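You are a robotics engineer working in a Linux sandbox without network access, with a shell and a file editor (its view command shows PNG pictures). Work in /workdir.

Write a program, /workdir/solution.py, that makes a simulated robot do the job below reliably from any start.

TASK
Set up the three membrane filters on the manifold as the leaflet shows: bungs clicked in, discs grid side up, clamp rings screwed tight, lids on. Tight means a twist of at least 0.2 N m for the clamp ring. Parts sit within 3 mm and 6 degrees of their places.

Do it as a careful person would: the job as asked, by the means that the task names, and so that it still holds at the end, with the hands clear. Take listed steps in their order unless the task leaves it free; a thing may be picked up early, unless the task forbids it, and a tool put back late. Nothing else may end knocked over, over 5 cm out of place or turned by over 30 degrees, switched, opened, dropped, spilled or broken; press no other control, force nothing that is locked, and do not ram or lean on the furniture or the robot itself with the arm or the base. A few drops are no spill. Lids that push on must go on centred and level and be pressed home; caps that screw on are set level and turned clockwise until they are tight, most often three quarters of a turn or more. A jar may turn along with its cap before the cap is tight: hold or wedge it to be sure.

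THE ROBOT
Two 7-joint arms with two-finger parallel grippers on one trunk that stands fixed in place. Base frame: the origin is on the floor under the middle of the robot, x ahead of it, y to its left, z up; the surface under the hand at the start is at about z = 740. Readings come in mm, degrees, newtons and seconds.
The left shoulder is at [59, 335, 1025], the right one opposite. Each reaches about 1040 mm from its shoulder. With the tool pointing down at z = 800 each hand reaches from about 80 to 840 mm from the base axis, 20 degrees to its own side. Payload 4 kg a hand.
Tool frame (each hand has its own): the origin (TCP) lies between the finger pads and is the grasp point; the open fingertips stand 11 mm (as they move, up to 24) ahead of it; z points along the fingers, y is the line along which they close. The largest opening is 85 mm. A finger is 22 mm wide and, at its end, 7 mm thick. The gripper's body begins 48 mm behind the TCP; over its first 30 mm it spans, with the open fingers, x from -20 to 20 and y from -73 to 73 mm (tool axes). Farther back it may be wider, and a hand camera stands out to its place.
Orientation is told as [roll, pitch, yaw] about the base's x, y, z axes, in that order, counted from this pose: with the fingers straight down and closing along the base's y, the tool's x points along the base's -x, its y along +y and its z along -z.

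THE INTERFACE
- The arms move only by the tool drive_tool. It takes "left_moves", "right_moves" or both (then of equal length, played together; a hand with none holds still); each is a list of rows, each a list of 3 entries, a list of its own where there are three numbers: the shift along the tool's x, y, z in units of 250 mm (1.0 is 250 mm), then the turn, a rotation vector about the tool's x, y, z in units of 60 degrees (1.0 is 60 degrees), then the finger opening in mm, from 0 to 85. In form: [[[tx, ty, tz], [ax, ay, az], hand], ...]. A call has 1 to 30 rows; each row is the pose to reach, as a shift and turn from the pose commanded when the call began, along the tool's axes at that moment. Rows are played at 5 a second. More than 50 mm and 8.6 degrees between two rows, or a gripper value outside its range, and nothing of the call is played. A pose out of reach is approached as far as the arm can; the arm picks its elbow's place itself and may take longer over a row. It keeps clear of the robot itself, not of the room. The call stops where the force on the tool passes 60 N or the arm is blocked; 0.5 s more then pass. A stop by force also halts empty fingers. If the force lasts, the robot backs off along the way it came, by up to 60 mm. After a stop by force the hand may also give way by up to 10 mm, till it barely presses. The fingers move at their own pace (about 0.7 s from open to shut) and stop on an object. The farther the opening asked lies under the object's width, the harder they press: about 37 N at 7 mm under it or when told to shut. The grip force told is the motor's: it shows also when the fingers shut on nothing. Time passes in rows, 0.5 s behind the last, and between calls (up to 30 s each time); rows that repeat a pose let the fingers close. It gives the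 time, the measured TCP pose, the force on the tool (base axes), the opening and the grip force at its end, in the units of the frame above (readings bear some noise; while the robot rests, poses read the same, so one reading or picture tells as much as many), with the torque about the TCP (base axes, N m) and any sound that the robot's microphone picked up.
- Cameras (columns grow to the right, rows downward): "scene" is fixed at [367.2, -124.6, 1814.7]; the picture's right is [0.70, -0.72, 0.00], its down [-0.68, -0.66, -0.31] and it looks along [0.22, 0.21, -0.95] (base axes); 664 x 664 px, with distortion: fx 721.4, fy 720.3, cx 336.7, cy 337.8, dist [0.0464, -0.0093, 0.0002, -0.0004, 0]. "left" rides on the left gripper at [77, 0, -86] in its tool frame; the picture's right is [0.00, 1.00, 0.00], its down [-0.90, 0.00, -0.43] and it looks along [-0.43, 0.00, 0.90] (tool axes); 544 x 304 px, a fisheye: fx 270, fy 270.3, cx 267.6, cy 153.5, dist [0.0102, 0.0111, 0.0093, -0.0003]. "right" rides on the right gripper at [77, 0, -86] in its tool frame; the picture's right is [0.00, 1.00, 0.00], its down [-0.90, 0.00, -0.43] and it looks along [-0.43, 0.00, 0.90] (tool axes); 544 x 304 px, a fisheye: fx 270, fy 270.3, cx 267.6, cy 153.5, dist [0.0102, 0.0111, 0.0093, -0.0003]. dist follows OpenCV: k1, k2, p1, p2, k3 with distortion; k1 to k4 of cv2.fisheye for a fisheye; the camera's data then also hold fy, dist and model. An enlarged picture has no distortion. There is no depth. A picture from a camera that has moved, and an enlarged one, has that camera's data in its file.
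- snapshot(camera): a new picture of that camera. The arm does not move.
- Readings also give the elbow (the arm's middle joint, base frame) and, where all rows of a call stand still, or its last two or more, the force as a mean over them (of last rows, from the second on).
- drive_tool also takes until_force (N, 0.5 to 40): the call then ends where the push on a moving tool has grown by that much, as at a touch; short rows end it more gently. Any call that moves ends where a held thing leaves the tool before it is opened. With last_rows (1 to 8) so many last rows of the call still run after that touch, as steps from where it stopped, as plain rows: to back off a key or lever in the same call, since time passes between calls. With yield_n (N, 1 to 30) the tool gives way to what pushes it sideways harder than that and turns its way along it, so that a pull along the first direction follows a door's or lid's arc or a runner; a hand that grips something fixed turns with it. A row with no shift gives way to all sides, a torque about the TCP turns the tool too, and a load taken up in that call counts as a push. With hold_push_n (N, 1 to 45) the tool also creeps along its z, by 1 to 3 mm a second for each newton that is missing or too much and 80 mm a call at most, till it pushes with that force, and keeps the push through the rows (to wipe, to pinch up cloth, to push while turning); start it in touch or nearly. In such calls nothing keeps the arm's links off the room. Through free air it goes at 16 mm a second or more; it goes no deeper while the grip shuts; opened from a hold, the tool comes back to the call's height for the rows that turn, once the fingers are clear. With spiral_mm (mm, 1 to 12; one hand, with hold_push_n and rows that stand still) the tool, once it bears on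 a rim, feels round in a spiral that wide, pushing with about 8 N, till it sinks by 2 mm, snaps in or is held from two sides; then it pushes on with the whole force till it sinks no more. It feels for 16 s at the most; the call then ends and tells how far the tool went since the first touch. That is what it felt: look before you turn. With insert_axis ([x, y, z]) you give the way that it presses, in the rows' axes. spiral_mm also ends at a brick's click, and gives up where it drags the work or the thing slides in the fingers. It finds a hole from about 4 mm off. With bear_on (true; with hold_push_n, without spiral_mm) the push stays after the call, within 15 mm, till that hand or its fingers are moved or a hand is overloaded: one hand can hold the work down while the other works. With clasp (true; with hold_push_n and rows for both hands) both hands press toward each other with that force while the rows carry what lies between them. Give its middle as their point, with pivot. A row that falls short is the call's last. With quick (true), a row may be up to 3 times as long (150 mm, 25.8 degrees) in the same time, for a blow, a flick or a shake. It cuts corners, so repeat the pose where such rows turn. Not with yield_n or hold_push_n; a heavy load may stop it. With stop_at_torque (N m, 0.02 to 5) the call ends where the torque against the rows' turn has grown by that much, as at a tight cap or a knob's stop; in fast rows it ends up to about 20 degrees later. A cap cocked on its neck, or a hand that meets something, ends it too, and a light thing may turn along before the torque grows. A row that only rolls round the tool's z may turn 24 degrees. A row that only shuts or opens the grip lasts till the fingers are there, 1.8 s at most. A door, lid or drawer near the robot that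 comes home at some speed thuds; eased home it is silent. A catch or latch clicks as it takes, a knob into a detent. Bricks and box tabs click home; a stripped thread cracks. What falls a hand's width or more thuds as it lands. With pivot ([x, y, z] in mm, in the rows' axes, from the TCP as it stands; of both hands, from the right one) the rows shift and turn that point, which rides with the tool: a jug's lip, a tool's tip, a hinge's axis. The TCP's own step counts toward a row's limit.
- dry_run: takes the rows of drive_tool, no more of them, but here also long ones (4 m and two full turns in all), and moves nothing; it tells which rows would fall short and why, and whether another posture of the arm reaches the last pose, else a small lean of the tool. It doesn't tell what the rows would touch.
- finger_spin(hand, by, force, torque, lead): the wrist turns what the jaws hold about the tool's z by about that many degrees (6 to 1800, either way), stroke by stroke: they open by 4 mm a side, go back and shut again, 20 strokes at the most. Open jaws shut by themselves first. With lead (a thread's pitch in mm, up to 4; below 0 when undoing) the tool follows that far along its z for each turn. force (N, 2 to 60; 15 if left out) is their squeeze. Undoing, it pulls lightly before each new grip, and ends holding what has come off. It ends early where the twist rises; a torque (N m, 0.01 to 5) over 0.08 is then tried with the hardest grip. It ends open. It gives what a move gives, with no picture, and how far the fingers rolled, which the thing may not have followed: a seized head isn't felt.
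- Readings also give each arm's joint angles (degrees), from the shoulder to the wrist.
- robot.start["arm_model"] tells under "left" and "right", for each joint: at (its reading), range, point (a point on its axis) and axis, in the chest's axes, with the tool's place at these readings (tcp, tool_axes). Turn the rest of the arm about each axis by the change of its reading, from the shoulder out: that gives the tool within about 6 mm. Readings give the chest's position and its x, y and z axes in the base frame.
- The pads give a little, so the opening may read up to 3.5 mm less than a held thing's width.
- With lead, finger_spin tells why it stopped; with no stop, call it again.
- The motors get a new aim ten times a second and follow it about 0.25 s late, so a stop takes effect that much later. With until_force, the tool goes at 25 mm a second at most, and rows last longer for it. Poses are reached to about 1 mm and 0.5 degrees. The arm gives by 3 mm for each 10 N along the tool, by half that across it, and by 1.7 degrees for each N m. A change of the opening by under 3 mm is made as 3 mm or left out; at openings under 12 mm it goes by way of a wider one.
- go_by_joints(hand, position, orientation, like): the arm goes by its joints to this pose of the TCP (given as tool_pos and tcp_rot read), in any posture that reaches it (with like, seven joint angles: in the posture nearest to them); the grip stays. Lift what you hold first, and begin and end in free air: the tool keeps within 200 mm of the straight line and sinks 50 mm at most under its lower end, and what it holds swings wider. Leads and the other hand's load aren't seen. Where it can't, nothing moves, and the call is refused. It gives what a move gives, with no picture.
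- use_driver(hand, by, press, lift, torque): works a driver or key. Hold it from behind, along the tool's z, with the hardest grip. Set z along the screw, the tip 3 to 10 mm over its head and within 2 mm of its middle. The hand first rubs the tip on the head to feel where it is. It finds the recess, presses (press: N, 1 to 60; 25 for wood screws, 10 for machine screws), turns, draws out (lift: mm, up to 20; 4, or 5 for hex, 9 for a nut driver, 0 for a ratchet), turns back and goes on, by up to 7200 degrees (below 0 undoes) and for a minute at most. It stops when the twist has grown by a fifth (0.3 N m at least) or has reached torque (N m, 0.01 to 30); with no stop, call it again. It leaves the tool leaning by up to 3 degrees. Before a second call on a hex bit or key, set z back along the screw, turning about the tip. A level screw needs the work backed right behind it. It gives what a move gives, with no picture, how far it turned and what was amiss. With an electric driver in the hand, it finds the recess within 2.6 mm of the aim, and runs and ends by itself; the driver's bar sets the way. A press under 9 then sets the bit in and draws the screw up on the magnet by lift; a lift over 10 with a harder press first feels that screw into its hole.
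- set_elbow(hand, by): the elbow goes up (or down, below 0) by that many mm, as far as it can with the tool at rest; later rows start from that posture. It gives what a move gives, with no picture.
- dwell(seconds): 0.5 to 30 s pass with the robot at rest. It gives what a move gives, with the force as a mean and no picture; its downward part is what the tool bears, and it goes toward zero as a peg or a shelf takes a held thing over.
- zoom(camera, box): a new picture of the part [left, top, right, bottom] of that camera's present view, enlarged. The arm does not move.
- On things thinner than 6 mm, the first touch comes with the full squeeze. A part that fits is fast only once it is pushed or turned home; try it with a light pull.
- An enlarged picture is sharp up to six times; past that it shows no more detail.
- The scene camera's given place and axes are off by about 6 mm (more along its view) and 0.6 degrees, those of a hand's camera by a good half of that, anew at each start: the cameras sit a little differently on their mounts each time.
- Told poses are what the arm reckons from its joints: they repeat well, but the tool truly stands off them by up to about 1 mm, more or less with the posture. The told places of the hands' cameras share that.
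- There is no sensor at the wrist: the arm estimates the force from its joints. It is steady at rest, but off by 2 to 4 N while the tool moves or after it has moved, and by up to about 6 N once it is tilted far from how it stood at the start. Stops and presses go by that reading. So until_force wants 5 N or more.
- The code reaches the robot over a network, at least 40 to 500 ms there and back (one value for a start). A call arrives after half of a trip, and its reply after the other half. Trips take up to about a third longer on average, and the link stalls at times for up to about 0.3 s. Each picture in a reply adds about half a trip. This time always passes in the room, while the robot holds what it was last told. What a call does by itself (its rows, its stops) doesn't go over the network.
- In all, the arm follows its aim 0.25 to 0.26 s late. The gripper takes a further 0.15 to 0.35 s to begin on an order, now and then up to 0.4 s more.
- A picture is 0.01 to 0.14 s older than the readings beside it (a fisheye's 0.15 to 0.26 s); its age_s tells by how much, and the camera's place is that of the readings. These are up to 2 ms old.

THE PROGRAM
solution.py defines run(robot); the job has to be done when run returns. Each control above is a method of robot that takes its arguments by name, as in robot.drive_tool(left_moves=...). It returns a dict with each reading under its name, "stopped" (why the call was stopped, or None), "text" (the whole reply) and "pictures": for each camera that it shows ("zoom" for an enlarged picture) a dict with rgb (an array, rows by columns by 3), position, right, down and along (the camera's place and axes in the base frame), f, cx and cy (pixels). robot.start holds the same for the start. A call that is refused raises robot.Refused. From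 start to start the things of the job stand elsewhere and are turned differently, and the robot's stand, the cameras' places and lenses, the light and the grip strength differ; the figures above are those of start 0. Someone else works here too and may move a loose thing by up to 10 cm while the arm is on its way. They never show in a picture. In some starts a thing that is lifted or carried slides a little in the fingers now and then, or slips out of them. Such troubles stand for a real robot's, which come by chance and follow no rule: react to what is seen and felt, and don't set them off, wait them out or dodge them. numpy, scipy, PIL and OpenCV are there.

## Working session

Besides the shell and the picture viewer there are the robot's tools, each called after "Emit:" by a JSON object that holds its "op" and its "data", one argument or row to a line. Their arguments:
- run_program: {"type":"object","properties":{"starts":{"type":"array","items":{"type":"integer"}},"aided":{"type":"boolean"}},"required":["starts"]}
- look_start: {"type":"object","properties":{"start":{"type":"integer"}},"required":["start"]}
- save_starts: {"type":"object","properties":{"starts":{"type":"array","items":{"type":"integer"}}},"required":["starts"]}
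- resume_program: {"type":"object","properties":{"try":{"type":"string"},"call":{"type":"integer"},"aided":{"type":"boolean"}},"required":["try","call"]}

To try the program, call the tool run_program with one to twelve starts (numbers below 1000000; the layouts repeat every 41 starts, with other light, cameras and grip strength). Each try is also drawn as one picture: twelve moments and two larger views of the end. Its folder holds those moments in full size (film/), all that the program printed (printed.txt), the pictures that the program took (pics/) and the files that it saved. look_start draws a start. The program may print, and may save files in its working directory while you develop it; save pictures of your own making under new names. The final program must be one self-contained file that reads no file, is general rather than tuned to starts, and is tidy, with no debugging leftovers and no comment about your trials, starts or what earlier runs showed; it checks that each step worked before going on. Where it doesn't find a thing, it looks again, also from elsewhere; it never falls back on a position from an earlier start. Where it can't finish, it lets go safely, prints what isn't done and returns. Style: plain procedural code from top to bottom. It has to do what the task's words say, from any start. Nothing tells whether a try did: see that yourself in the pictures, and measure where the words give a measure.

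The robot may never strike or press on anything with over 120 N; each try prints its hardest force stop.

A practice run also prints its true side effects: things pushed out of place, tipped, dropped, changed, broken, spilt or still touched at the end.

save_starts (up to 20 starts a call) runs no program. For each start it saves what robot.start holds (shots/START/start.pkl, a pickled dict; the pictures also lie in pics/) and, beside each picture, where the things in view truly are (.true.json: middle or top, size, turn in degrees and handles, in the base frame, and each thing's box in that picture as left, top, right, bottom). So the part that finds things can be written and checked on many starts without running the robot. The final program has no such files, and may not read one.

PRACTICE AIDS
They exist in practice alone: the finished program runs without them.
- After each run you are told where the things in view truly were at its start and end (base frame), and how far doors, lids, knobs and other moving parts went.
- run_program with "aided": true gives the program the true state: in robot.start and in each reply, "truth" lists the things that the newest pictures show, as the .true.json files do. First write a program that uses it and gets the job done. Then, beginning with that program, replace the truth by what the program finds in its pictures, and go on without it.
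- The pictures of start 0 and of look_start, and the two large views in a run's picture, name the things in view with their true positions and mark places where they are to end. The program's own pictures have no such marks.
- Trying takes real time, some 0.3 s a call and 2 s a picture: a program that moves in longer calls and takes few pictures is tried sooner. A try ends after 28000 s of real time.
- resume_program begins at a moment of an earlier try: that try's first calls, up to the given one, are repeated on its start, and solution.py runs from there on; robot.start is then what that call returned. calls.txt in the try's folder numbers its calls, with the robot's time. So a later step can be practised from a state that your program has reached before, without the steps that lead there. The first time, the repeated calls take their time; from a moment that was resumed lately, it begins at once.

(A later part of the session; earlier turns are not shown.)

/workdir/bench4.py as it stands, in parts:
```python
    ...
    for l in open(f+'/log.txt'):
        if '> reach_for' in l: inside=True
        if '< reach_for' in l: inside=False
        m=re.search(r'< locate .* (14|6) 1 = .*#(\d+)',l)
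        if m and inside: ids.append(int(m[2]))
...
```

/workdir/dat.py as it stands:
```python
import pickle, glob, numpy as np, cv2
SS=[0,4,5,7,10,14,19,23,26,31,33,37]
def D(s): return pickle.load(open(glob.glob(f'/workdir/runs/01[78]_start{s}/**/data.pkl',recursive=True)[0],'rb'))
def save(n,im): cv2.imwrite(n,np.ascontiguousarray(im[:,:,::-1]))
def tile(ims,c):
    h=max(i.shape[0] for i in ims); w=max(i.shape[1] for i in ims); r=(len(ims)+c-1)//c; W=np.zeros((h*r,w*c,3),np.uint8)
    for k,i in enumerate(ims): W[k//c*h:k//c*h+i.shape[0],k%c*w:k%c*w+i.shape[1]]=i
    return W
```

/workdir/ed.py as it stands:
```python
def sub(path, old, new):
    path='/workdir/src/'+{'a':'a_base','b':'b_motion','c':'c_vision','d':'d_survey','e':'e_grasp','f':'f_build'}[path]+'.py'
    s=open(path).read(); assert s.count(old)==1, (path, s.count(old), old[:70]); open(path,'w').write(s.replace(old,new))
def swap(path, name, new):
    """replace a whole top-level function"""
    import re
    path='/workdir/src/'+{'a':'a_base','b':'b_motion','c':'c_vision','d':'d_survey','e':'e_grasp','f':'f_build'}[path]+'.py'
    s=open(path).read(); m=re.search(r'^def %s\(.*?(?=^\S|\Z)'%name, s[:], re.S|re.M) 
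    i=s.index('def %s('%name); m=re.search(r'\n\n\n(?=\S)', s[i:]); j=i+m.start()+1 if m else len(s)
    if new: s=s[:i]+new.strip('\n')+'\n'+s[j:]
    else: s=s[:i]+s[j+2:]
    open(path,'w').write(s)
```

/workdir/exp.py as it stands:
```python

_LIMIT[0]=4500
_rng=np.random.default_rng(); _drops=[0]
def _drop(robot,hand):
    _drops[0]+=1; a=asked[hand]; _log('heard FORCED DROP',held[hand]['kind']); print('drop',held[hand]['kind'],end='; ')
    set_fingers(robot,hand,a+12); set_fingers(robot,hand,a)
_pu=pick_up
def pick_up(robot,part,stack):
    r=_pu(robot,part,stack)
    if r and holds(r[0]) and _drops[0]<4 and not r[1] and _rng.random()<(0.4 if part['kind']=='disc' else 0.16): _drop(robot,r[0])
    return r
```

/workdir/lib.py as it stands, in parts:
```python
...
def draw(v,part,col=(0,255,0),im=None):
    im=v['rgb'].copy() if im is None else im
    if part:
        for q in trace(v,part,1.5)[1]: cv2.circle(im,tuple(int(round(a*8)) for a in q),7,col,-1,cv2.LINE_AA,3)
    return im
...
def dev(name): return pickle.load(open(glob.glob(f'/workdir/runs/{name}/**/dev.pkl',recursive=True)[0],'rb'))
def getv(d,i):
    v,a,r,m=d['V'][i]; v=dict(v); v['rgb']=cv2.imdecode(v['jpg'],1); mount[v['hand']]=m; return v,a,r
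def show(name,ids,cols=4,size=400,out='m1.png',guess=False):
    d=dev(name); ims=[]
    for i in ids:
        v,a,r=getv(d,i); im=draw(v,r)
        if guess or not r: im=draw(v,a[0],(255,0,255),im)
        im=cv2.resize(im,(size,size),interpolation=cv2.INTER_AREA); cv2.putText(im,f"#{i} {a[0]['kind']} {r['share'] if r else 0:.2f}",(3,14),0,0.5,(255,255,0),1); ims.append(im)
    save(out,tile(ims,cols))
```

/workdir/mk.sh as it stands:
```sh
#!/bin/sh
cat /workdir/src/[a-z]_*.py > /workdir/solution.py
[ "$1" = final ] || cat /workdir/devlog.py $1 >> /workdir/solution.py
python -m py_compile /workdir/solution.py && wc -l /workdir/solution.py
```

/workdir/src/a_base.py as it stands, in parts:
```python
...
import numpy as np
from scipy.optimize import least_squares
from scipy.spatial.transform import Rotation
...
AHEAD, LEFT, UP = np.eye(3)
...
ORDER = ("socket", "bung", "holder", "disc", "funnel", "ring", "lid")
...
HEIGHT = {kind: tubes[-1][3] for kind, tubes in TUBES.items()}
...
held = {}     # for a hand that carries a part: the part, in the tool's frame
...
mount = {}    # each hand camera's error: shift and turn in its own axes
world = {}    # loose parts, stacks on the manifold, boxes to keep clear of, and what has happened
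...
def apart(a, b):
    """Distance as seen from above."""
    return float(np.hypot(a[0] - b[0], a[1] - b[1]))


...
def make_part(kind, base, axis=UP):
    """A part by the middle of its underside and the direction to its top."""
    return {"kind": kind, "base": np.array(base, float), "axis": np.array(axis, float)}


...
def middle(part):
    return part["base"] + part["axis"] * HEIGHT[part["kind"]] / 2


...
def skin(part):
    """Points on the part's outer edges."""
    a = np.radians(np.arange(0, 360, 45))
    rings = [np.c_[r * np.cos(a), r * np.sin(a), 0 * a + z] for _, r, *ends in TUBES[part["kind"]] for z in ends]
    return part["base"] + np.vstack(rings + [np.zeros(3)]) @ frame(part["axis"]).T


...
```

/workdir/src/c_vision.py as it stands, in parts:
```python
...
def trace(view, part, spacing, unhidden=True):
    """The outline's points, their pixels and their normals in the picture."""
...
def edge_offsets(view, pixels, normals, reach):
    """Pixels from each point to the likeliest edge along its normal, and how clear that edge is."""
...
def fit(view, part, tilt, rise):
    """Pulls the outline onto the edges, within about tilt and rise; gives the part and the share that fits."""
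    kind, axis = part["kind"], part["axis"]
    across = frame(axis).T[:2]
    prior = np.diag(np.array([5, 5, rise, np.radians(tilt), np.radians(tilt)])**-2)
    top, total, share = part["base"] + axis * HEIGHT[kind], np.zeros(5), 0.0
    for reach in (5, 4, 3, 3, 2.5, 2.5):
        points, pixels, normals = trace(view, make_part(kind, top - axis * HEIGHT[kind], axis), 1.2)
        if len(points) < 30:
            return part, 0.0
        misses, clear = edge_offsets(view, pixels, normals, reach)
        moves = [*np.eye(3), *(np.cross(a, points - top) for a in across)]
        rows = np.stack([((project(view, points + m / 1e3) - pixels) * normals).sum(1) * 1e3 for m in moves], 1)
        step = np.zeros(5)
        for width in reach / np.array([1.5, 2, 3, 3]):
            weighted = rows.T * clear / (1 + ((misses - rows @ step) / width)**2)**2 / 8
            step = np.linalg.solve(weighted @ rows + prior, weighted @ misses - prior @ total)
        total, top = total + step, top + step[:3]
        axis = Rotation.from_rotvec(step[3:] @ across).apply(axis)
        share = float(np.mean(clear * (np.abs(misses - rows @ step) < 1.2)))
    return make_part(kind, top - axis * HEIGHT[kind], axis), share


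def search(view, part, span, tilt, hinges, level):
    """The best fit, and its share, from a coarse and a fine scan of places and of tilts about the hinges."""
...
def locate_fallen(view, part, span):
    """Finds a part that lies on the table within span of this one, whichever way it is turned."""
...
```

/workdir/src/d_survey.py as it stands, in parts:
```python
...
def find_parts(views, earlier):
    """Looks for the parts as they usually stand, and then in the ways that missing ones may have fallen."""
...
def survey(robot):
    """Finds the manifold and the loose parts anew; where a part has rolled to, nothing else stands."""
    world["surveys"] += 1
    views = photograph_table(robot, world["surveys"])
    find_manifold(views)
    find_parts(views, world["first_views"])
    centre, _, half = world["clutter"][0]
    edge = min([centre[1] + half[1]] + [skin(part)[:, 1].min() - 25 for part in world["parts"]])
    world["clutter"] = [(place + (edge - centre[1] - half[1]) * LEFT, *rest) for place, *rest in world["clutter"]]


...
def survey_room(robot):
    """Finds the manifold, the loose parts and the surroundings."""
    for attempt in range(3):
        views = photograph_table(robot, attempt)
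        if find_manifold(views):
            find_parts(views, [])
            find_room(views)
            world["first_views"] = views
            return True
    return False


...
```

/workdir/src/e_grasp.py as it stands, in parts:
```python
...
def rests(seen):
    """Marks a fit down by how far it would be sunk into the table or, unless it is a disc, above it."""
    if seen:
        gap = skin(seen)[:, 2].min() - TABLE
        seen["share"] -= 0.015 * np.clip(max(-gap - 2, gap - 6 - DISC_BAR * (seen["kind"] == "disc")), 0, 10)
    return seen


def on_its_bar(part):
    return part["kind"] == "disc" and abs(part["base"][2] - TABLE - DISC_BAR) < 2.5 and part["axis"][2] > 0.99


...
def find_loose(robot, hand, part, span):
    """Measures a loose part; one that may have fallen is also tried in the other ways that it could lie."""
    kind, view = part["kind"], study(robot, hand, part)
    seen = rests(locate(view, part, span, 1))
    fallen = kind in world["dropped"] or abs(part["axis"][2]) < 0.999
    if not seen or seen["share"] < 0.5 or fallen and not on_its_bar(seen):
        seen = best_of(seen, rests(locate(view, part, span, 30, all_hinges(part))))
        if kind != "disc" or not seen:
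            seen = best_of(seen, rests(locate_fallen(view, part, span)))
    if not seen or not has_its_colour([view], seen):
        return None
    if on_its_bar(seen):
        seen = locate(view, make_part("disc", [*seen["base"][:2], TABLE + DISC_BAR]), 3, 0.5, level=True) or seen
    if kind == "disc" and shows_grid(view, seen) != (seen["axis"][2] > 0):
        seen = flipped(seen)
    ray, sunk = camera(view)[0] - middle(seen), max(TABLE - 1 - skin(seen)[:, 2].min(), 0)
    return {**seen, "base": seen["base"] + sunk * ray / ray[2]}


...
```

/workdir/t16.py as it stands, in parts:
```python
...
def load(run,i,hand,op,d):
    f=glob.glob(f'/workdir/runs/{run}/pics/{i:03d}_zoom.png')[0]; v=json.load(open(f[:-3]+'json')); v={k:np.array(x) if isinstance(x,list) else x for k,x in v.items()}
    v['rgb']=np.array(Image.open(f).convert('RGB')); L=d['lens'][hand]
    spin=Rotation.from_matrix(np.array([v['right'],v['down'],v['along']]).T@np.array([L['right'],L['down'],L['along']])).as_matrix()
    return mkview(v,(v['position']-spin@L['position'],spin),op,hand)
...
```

```bash
cd /workdir; grep -n -B3 -A14 "#50$" runs/030_start157/log.txt | cut -c1-200; python3 - <<'E'
from lib import *
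show('030_start157',[50,51,52,53],cols=4,size=380)
E
```

```text
526- 316  513.3      . d l [394.2, 285.7, 852.9] [0.1, -0.2, 179.8] F [0.6, 0.5, 0.8] op 52.5 0.0 q3 0.8 
527- 316  514.4     < travel  left [7.3 21.2 0.0 122.9 -0.0 35.9 -7.3] = True
528- 317  514.4     . d l [394.1, 285.8, 852.9] [0.1, -0.1, 179.8] F [0.8, 0.1, 0.7] op 52.5 0.1 q3 0.9 
529: 318  515.3     < locate {} disc@[394.0 286.0 755.0]^[0.0 0.0] sc1.01 14 1 = disc@[393.9 283.5 755.1]^[0.3 -0.0] sh0.67 #50
530- 318  515.3     < locate {} disc@[393.9 283.5 755.0]^[0.0 0.0] 3 0.50 = disc@[393.7 283.9 754.9]^[-0.1 0.1] sh0.54 #51
531- 318  515.3     < shows_grid {} disc@[393.7 283.9 754.9]^[-0.1 0.1] sh0.54 = True
532- 319  515.3     . d l [393.5, 283.5, 789.2] [0.1, -0.2, 179.8] F [0.1, -1.7, 1.7] op 52.5 0.1 q3 0.6 
533- 320  517.2     . d l [393.3, 283.4, 789.9] [0.1, -0.1, 179.8] F [-0.1, -1.6, 1.8] op 52.5 0.0 q3 0.6 
534- 321  518.2     < locate {} disc@[393.7 283.9 754.9]^[-0.1 0.1] sh0.54 sc1.01 6 1 = disc@[394.0 283.7 755.1]^[0.0 -0.0] sh0.68 #52
535- 321  518.2     < locate {} disc@[394.0 283.7 755.0]^[0.0 0.0] 3 0.50 = disc@[393.9 283.7 755.0]^[0.1 -0.0] sh0.68 #53
536- 321  518.2     < shows_grid {} disc@[393.9 283.7 755.0]^[0.1 -0.0] sh0.68 = True
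537- 322  518.2     . d l [394.3, 283.7, 789.7] [0.1, -0.1, 179.8] F [-0.9, -0.8, 2.3] op 52.5 0.1 q3 0.6 
538- 322  519.7    < reach_for = (left,0,0)
539- 323  519.7     . d l [394.4, 283.7, 782.1] [0.1, -0.1, 179.8] F [2.2, -0.8, 3.5] op 52.5 0.0 q3 0.6 
540- 324  520.9     . d l [394.1, 283.4, 778.2] [0.1, -0.1, 179.8] F [1.5, -2.0, 3.2] op 52.5 0.0 q3 0.6 
541- 324  521.8    < feel_along  left [393.9 283.7 778.4] [-0.0 -0.0 -1.0] (4,0) 8 = -0.15
542- 325  521.8     . d l [394.0, 283.3, 778.3] [0.1, -0.1, 179.8] F [1.5, -2.0, 3.3] op 38.0 15.8 q3 0.5 
543- 325  523.1    < close_on  left disc@[393.9 283.7 755.0]^[0.1 -0.0] sh0.68 sc1.01 0 = True
```

View /workdir/m1.png

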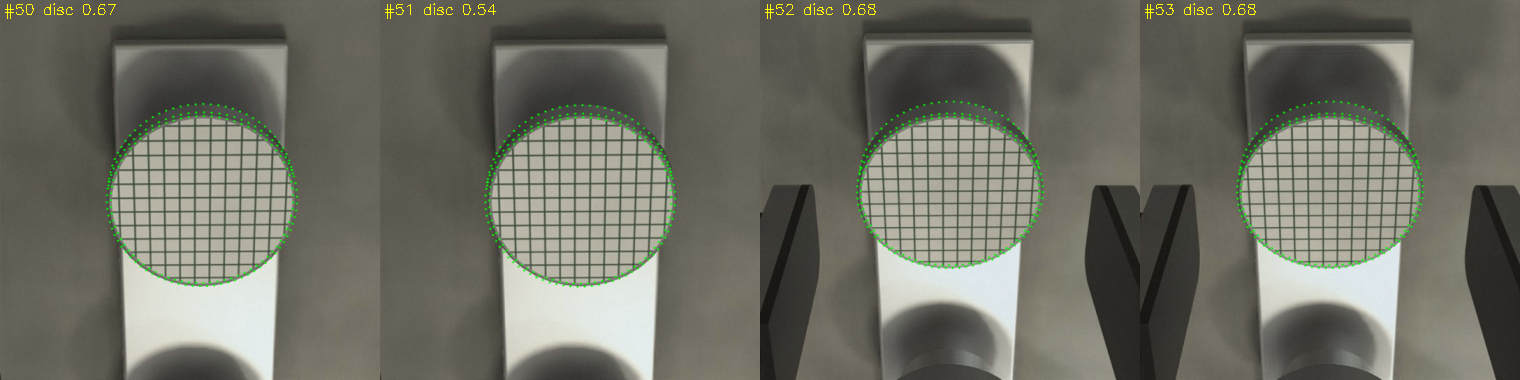

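```bash
cd /workdir; sed -i 's/DISC_BAR) < 2.5 and part\["axis"\]/DISC_BAR) < 4 and part["axis"]/' src/e_grasp.py; cat > bench5.py <<'E'
# near pictures from attempts that ended without a part
from lib import *
import lib,re,sys,os
G=lib.__dict__; n=0; ims=[]
for f in sorted(glob.glob('runs/02[39]_*')+glob.glob('runs/03[027]_*'))[int(sys.argv[1])::2]:
    name=f.split('/')[-1]; ids=[]; keep=[]
    if not os.path.exists(f+'/log.txt'): continue
    for l in open(f+'/log.txt'):
        if '> reach_for' in l: ids=[]
        m=re.search(r'< locate .* (14|6) 1 = .*#(\d+)',l)
        if m: ids.append(int(m[2]))
        if '< reach_for = None' in l: keep+=ids[-2:]
    if not keep: continue
    d=dev(name); world.update(dropped=set(ORDER))
    for i in keep[:24]:
        v,a,r=getv(d,i); G['study']=lambda *x:v
        seen=find_loose(None,None,a[0],a[1]); n+=1
        if seen:
            im=cv2.resize(draw(v,seen),(220,220),interpolation=cv2.INTER_AREA); cv2.putText(im,f"{name[:3]}_{name[9:]} #{i} {seen['kind']} {seen['share']:.2f}",(2,12),0,0.4,(255,255,0),1); ims.append(im)
print(n,len(ims)); pickle.dump(ims,open(f'/tmp/ims{sys.argv[1]}.pkl','wb'))
E
export OMP_NUM_THREADS=1 OPENBLAS_NUM_THREADS=1; (timeout 570 python3 bench5.py 0 & timeout 570 python3 bench5.py 1; wait); python3 -c "
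from dat import *
save('m1.png',tile((pickle.load(open('/tmp/ims0.pkl','rb'))+pickle.load(open('/tmp/ims1.pkl','rb')))[:42],7))"
```

```text
35 10Traceback (most recent call last):
  File "/workdir/bench5.py", line 19, in <module>
    im=cv2.resize(draw(v,seen),(220,220),interpolation=cv2.INTER_AREA); cv2.putText(im,f"{name[:3]}_{name[9:]} #{i} {seen['kind']} {seen['share']:.2f}",(2,12),0,0.4,(255,255,0),1); ims.append(im)
                                                                                                                                    ~~~~^^^^^^^^^
KeyError: 'share'
Traceback (most recent call last):
  File "<string>", line 3, in <module>
    save('m1.png',tile((pickle.load(open('/tmp/ims0.pkl','rb'))+pickle.load(open('/tmp/ims1.pkl','rb')))[:42],7))
                                    ~~~~^^^^^^^^^^^^^^^^^^^^^^
FileNotFoundError: [Errno 2] No such file or directory: '/tmp/ims0.pkl'
```

View /workdir/m1.png

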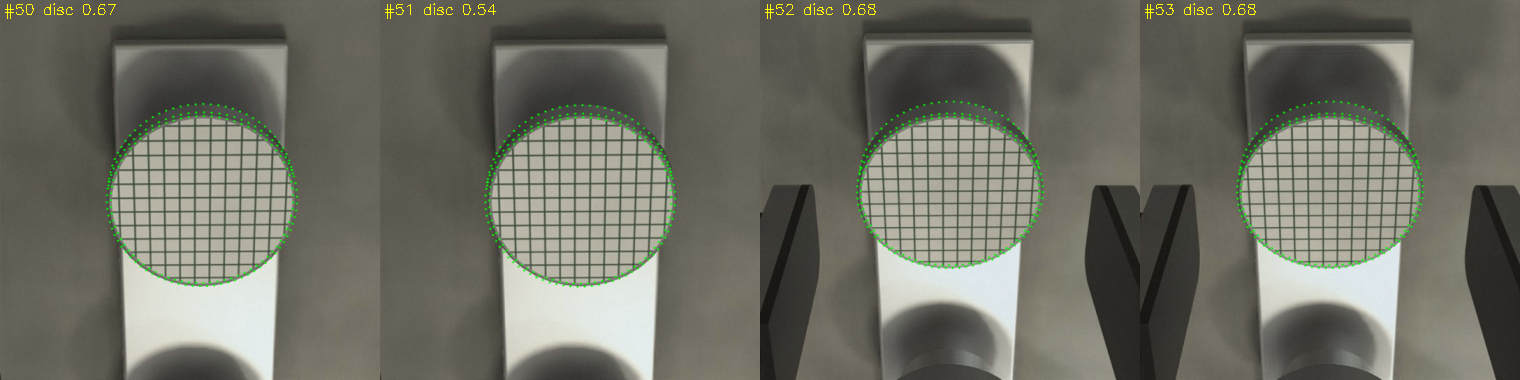

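```bash
cd /workdir; sed -i "s/{seen\['share'\]:.2f}/{seen.get('share',0):.2f}/" bench5.py; export OMP_NUM_THREADS=1 OPENBLAS_NUM_THREADS=1; timeout 570 python3 bench5.py 0; python3 -c "
from dat import *
save('m1.png',tile((pickle.load(open('/tmp/ims0.pkl','rb'))+pickle.load(open('/tmp/ims1.pkl','rb')))[:42],7))"
```

```text
33 28
```

View /workdir/m1.png

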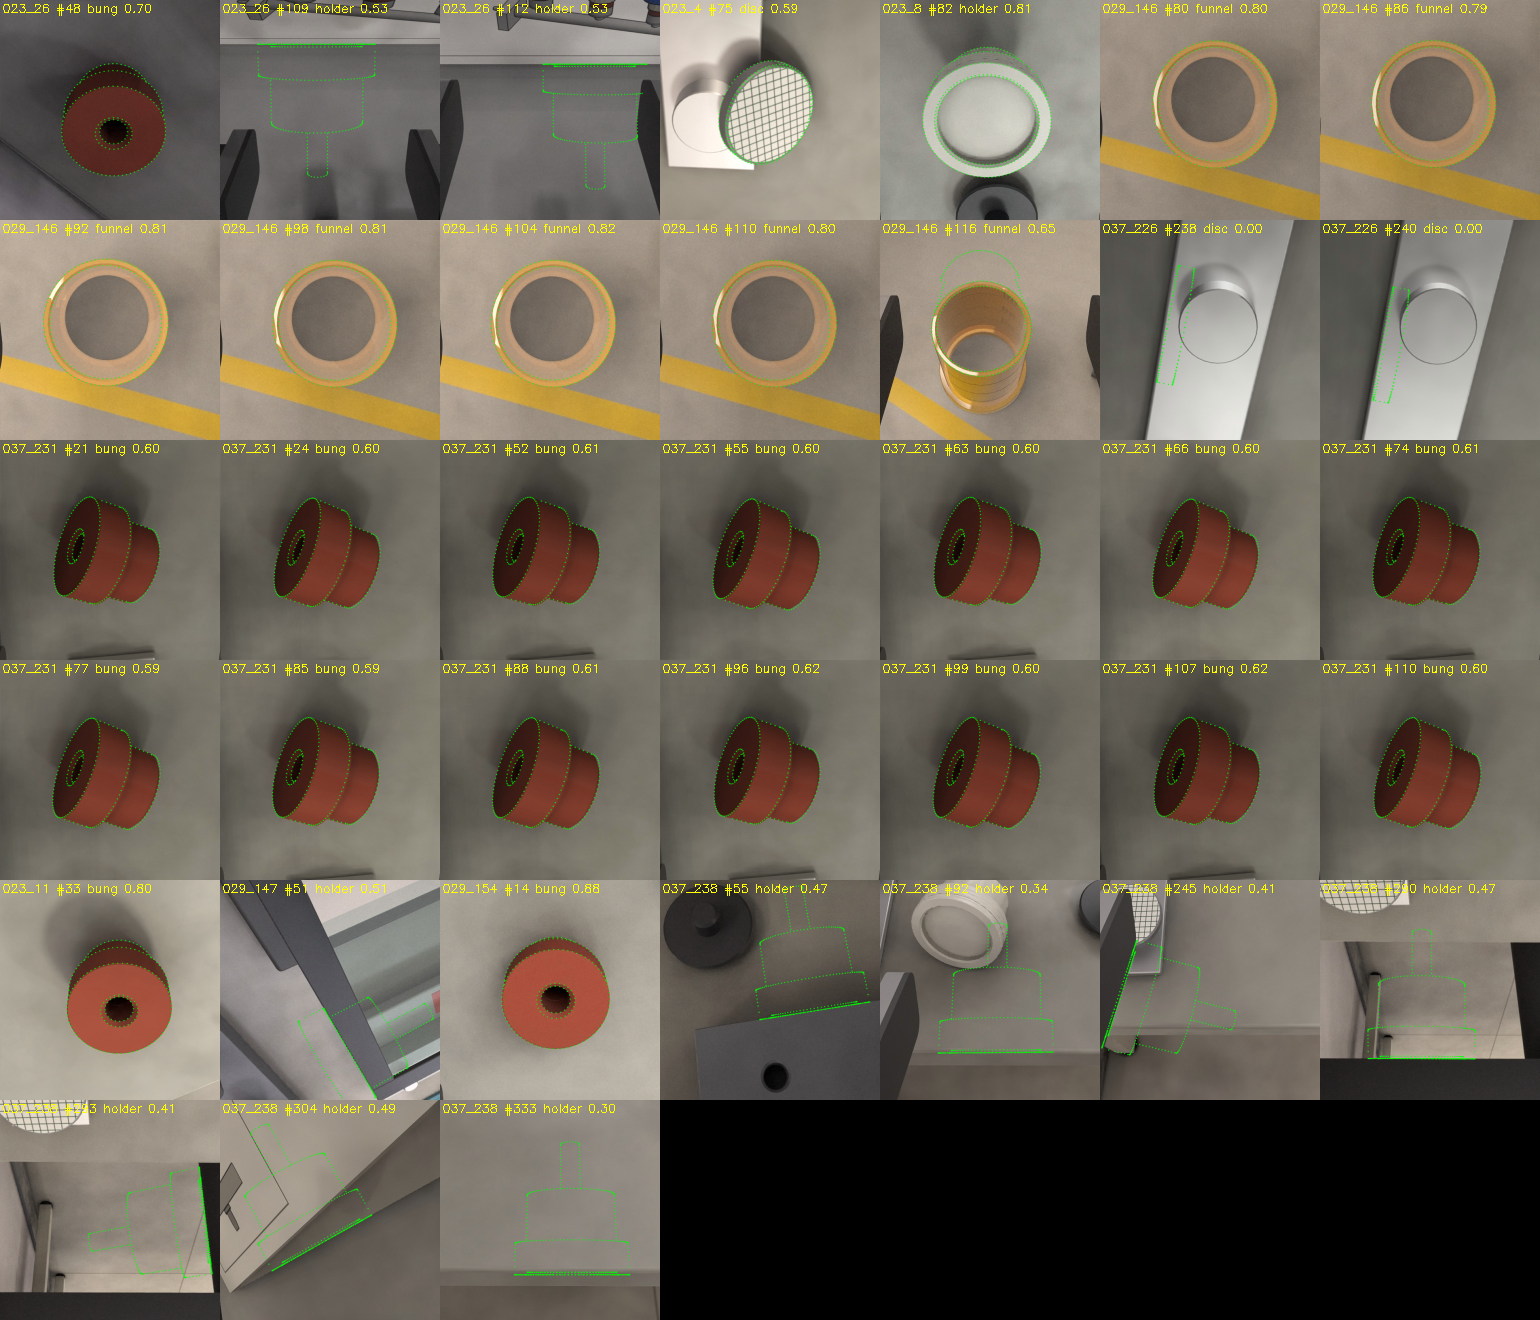

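```bash
cd /workdir; python3 - <<'E'
from ed import *
sub('c','''        share = float(np.mean(clear * (np.abs(misses - rows @ step) < 1.2)))
    return make_part(kind, top - axis * HEIGHT[kind], axis), share
''','''    fits = clear * (np.abs(misses - rows @ step) < 1.2)
    # One straight edge is no evidence: the outline has to fit in every direction.
    weakest = np.linalg.eigvals(np.linalg.solve(normals.T @ normals, normals.T * fits @ normals)).real.min()
    return make_part(kind, top - axis * HEIGHT[kind], axis), float(min(fits.mean(), 2 * weakest))
''')
sub('c','''top, total, share = part["base"] + axis * HEIGHT[kind], np.zeros(5), 0.0''','''top, total = part["base"] + axis * HEIGHT[kind], np.zeros(5)''')
E
cat > bench6.py <<'E'
# how the weakest direction compares with the mean share in all fits of normal runs
from lib import *
import sys,collections
R=collections.defaultdict(list)
for f in sorted(glob.glob('runs/030_*')+glob.glob('runs/029_*')):
    d=dev(f.split('/')[-1])
    for i,(v,a,r,m) in enumerate(d['V']):
        if not r or 'share' not in r: continue
        v,a,r=getv(d,i); pts,px,n=trace(v,r,1.2)
        if len(pts)<30: continue
        miss,clear=edge_offsets(v,px,n,2.5); fits=clear*(abs(miss)<1.2)
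        w=np.linalg.eigvals(np.linalg.solve(n.T@n,n.T*fits@n)).real.min()
        if fits.mean()>0.3: R[r['kind']].append((round(2*w/fits.mean(),2),round(fits.mean(),2),f[5:8]+f[14:],i))
for k,x in R.items(): x.sort(); print(k,len(x),sum(a[0]<1 for a in x),x[:7])
E
export OMP_NUM_THREADS=1 OPENBLAS_NUM_THREADS=1; timeout 570 python3 bench6.py
```

```text
ring 758 0 [(np.float64(1.43), np.float32(0.45), '029146', 145), (np.float64(1.52), np.float32(0.49), '030172', 105), (np.float64(1.56), np.float32(0.52), '030165', 125), (np.float64(1.57), np.float32(0.51), '030155', 113), (np.float64(1.58), np.float32(0.5), '029152', 137), (np.float64(1.59), np.float32(0.51), '029145', 105), (np.float64(1.6), np.float32(0.48), '029147', 116)]
bung 472 0 [(np.float64(1.35), np.float32(0.43), '029152', 33), (np.float64(1.42), np.float32(0.39), '029154', 21), (np.float64(1.42), np.float32(0.59), '029152', 31), (np.float64(1.42), np.float32(0.6), '029152', 30), (np.float64(1.49), np.float32(0.34), '029143', 38), (np.float64(1.52), np.float32(0.63), '029152', 28), (np.float64(1.58), np.float32(0.74), '029146', 28)]
socket 77 0 [(np.float64(1.74), np.float32(0.59), '029146', 24), (np.float64(1.75), np.float32(0.69), '029148', 29), (np.float64(1.79), np.float32(0.77), '030158', 18), (np.float64(1.8), np.float32(0.73), '029145', 30), (np.float64(1.82), np.float32(0.73), '030158', 30), (np.float64(1.83), np.float32(0.62), '029146', 18), (np.float64(1.83), np.float32(0.66), '029151', 35)]
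holder 532 0 [(np.float64(1.41), np.float32(0.34), '029143', 83), (np.float64(1.6), np.float32(0.6), '030162', 34), (np.float64(1.64), np.float32(0.6), '030162', 35), (np.float64(1.64), np.float32(0.68), '030156', 34), (np.float64(1.64), np.float32(0.68), '030156', 35), (np.float64(1.64), np.float32(0.69), '029153', 109), (np.float64(1.66), np.float32(0.67), '029151', 44)]
disc 566 0 [(np.float64(1.23), np.float32(0.42), '030175', 55), (np.float64(1.44), np.float32(0.61), '029153', 78), (np.float64(1.55), np.float32(0.58), '029152', 89), (np.float64(1.57), np.float32(0.62), '029143', 106), (np.float64(1.58), np.float32(0.47), '029153', 76), (np.float64(1.59), np.float32(0.6), '029150', 70), (np.float64(1.59), np.float32(0.69), '030155', 51)]
funnel 617 0 [(np.float64(1.11), np.float32(0.32), '030165', 87), (np.float64(1.25), np.float32(0.33), '030165', 104), (np.float64(1.47), np.float32(0.74), '030161', 112), (np.float64(1.48), np.float32(0.34), '030165', 107), (np.float64(1.5), np.float32(0.34), '029143', 132), (np.float64(1.5), np.float32(0.35), '030165', 84), (np.float64(1.54), np.float32(0.36), '030165', 94)]
lid 452 0 [(np.float64(1.64), np.float32(0.7), '029146', 184), (np.float64(1.65), np.float32(0.65), '030156', 151), (np.float64(1.66), np.float32(0.65), '030156', 150), (np.float64(1.66), np.float32(0.68), '030162', 118), (np.float64(1.66), np.float32(0.68), '030162', 119), (np.float64(1.66), np.float32(0.76), '030175', 132), (np.float64(1.67), np.float32(0.71), '030157', 128)]
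```

```bash
cd /workdir; python3 - <<'E'
from ed import *
sub('c','''    weakest = np.linalg.eigvals(np.linalg.solve(normals.T @ normals, normals.T * fits @ normals)).real.min()
''','''    weakest = eigvalsh(normals.T * fits @ normals, normals.T @ normals + np.eye(2))[0]
''')
sub('a','from scipy.optimize','from scipy.linalg import eigvalsh\nfrom scipy.optimize')
E
export OMP_NUM_THREADS=1 OPENBLAS_NUM_THREADS=1; (timeout 570 python3 bench5.py 0 & timeout 570 python3 bench5.py 1; wait); python3 -c "
from dat import *
I=pickle.load(open('/tmp/ims0.pkl','rb'))+pickle.load(open('/tmp/ims1.pkl','rb'))
save('m1.png',tile([cv2.resize(i,(170,170),interpolation=cv2.INTER_AREA) for i in I],9))"; grep -n -B2 -A12 "#116$" runs/029_start146/log.txt | grep -v " \. " | cut -c1-220
```

```text
33 24
35 3
1095- 628 1106.8     < travel  right [31.3 63.4 0.0 67.1 65.6 72.0 -126.9] = True
1097: 630 1107.6     < locate {} funnel@[726.0 -253.3 764.6]^[30.0 -59.9]v sc0.52 14 1 = None #116
1098- 630 1107.6     < locate {} funnel@[726.0 -253.3 764.6]^[30.0 -59.9]v sc0.52 14 30 ([-0.0 0.0 -1.0],[0.6 0.4 -0.7],[0.9 0.5 -0.0],[0.6 0.3 0.7]) = None #117
1099- 630 1107.6     < locate {} funnel@[758.0 -308.7 762.4]^[-30.0 59.9] 14 3 = None #118
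1100- 630 1107.6    < reach_for = None
1101- 630 1107.6   < pick_up = None
1102- 630 1107.6  < fetch = None
1103- 630 1107.6  > survey 
1106- 632 1119.5   < travel  right [-19.9 -2.3 0.0 95.1 0.0 87.1 19.9] = True
1109- 634 1123.5   < travel  left [18.0 2.4 0.0 102.5 -0.0 75.1 -17.9] = True
```

View /workdir/m1.png

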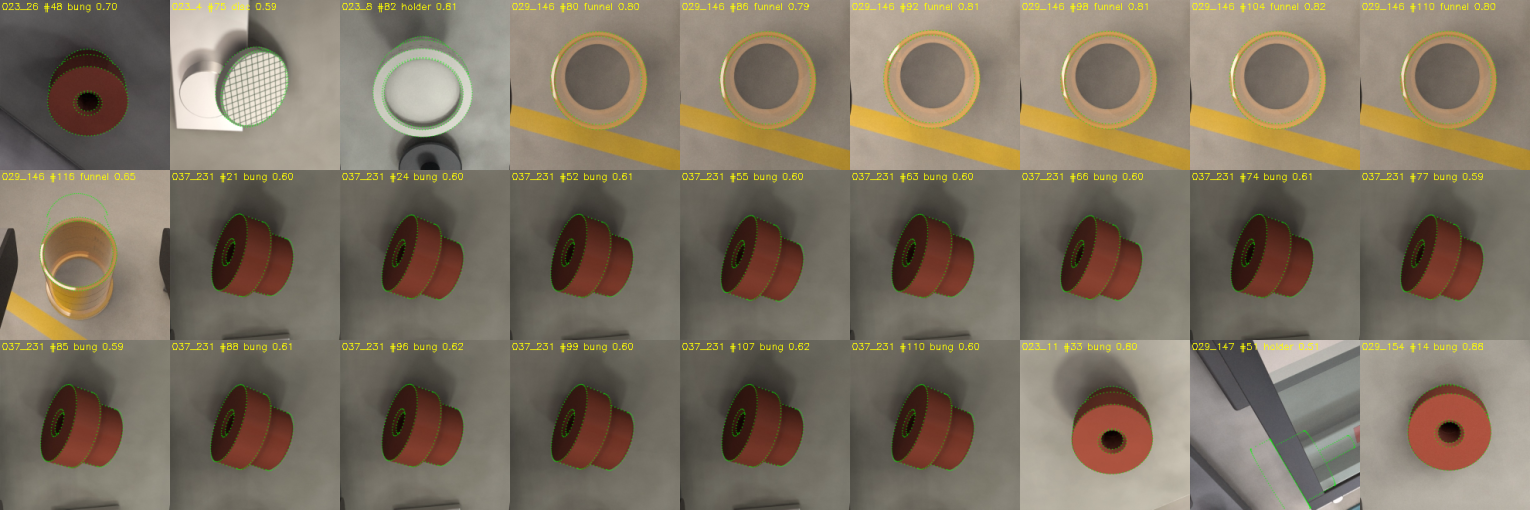

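```bash
cd /workdir; python3 - <<'E'
from ed import *
sub('e','rests(locate_fallen(view, part, span))','rests(locate_fallen(view, part, span + 10))')
sub('d','''    centre, _, half = world["clutter"][0]
    edge = min([centre[1] + half[1]] + [skin(part)[:, 1].min() - 25 for part in world["parts"]])
    world["clutter"] = [(place + (edge - centre[1] - half[1]) * LEFT, *rest) for place, *rest in world["clutter"]]
''','''    centre, _, half = world["first_clutter"][0]
    shift = min([0] + [skin(part)[:, 1].min() - 25 - centre[1] - half[1] for part in world["parts"]])
    world["clutter"] = [(place + shift * LEFT, *rest) for place, *rest in world["first_clutter"]]
''')
sub('d','''            world["first_views"] = views
''','''            world.update(first_views=views, first_clutter=world["clutter"])
''')
E
cat > bench7.py <<'E'
from lib import *
import sys,time
cases=pickle.load(open('bench.pkl','rb'))
for n in eval(sys.argv[1]):
    c=cases[n]; T=c['truth']; views,m,stacks=c['S']; mount['left']=m; t=time.time()
    world.update(parts=[],phantoms=[],dropped={T['kind']},stacks=stacks); held.clear()
    find_parts([dict(v) for v in views],[dict(v) for v in c['ref'][0]])
    P=[p for p in world['parts'] if p['kind']==T['kind']]
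    print(n,c['name'],T['kind'],'FOUND' if any(apart(middle(p),middle(T))<16 for p in P) else 'missed',[f"{apart(middle(p),middle(T)):.0f}mm {p['score']:.2f}" for p in P],f'{time.time()-t:.0f}s',flush=True)
E
export OMP_NUM_THREADS=1 OPENBLAS_NUM_THREADS=1; (timeout 575 python3 bench7.py '5,26,27,28,29,30,31,35,36,2' >o0 & timeout 575 python3 bench7.py '37,38,22,32,20,19' > o1; wait); cat o0 o1
```

```text
5 021_start26 disc FOUND ['106mm 0.81', '2mm 0.57'] 27s
26 037_start228 disc missed ['51mm 1.11', '34mm 1.10', '121mm 1.07'] 5s
27 037_start228 disc FOUND ['2mm 0.53'] 25s
28 037_start228 disc missed ['190mm 0.55'] 26s
29 037_start228 disc FOUND ['2mm 0.52'] 24s
30 037_start231 disc FOUND ['92mm 0.87', '162mm 0.86', '3mm 0.73'] 116s
31 037_start231 disc FOUND ['67mm 0.92', '4mm 0.66'] 29s
35 037_start238 holder FOUND ['160mm 1.09', '2mm 0.69'] 63s
36 037_start238 holder FOUND ['2mm 0.74'] 65s
2 021_start19 holder FOUND ['344mm 1.10', '1mm 1.00', '194mm 0.72'] 59s
37 037_start238 holder FOUND ['2mm 0.70'] 62s
38 037_start238 holder FOUND ['2mm 0.69'] 60s
22 037_start209 funnel FOUND ['316mm 1.16', '47mm 0.88', '3mm 0.67'] 50s
32 037_start231 bung FOUND ['157mm 0.91', '204mm 0.91', '2mm 0.66'] 96s
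20 032_start1230 bung FOUND ['3mm 0.64'] 95s
19 030_start175 disc FOUND ['98mm 1.04', '173mm 0.97', '4mm 0.85'] 24s
```

```bash
cd /workdir; sed -n 1,200p fake.py | grep -n "find_parts\|first_\|clutter" ; ./mk.sh exp.py; export OMP_NUM_THREADS=1 OPENBLAS_NUM_THREADS=1; (timeout 560 python3 fake.py 0 26 >o0 2>&1 & timeout 560 python3 fake.py 7 33 >o1 2>&1; wait); tail -n 8 o0 o1 | cut -c1-300; awk 'length>120' src/*.py
```

```text
1705 /workdir/solution.py
==> o0 <==
0 b:L12 b:L24 b:L-28 h:L-28 h:L-28 h:L35 d:L12 d:L24 d:L-28 f:L12 f:R24 f:R24 r:L24 screw=1 r:R24 via1(1s) screw=1 r:R24 screw=1 l:L12 l:R24 l:L35 [] legs 118 t 797 cpu 8 []
26 b:L0 b:L-14 b:L-14 h:L0 h:L0 h:L-14 d:L0 d:L-14 d:L-28 f:R0 f:R0 f:R-14 r:L0 screw=1 r:L0 screw=1 r:L0 screw=1 l:L0 l:L0 l:L-14 [] legs 97 t 725 cpu 5 []

==> o1 <==
7 b:L0 b:L0 b:L0 h:L0 h:L0 h:L-14 d:L0 d:L0 d:L0 f:L12 f:R12 f:R12 r:L0 screw=1 r:L0 screw=1 r:R12 screw=1 l:L0 l:L0 l:L0 [] legs 104 t 742 cpu 6 []
33 b:L12 b:L12 b:L-28 h:L24 h:L12 h:L24 d:L12 d:L12 d:L24 f:L24 via1(0s) f:L12 f:R24 r:L12 screw=1 r:L12 screw=1 r:R24 screw=1 l:L12 l:L12 l:L-28 [] legs 111 t 771 cpu 7 []
```

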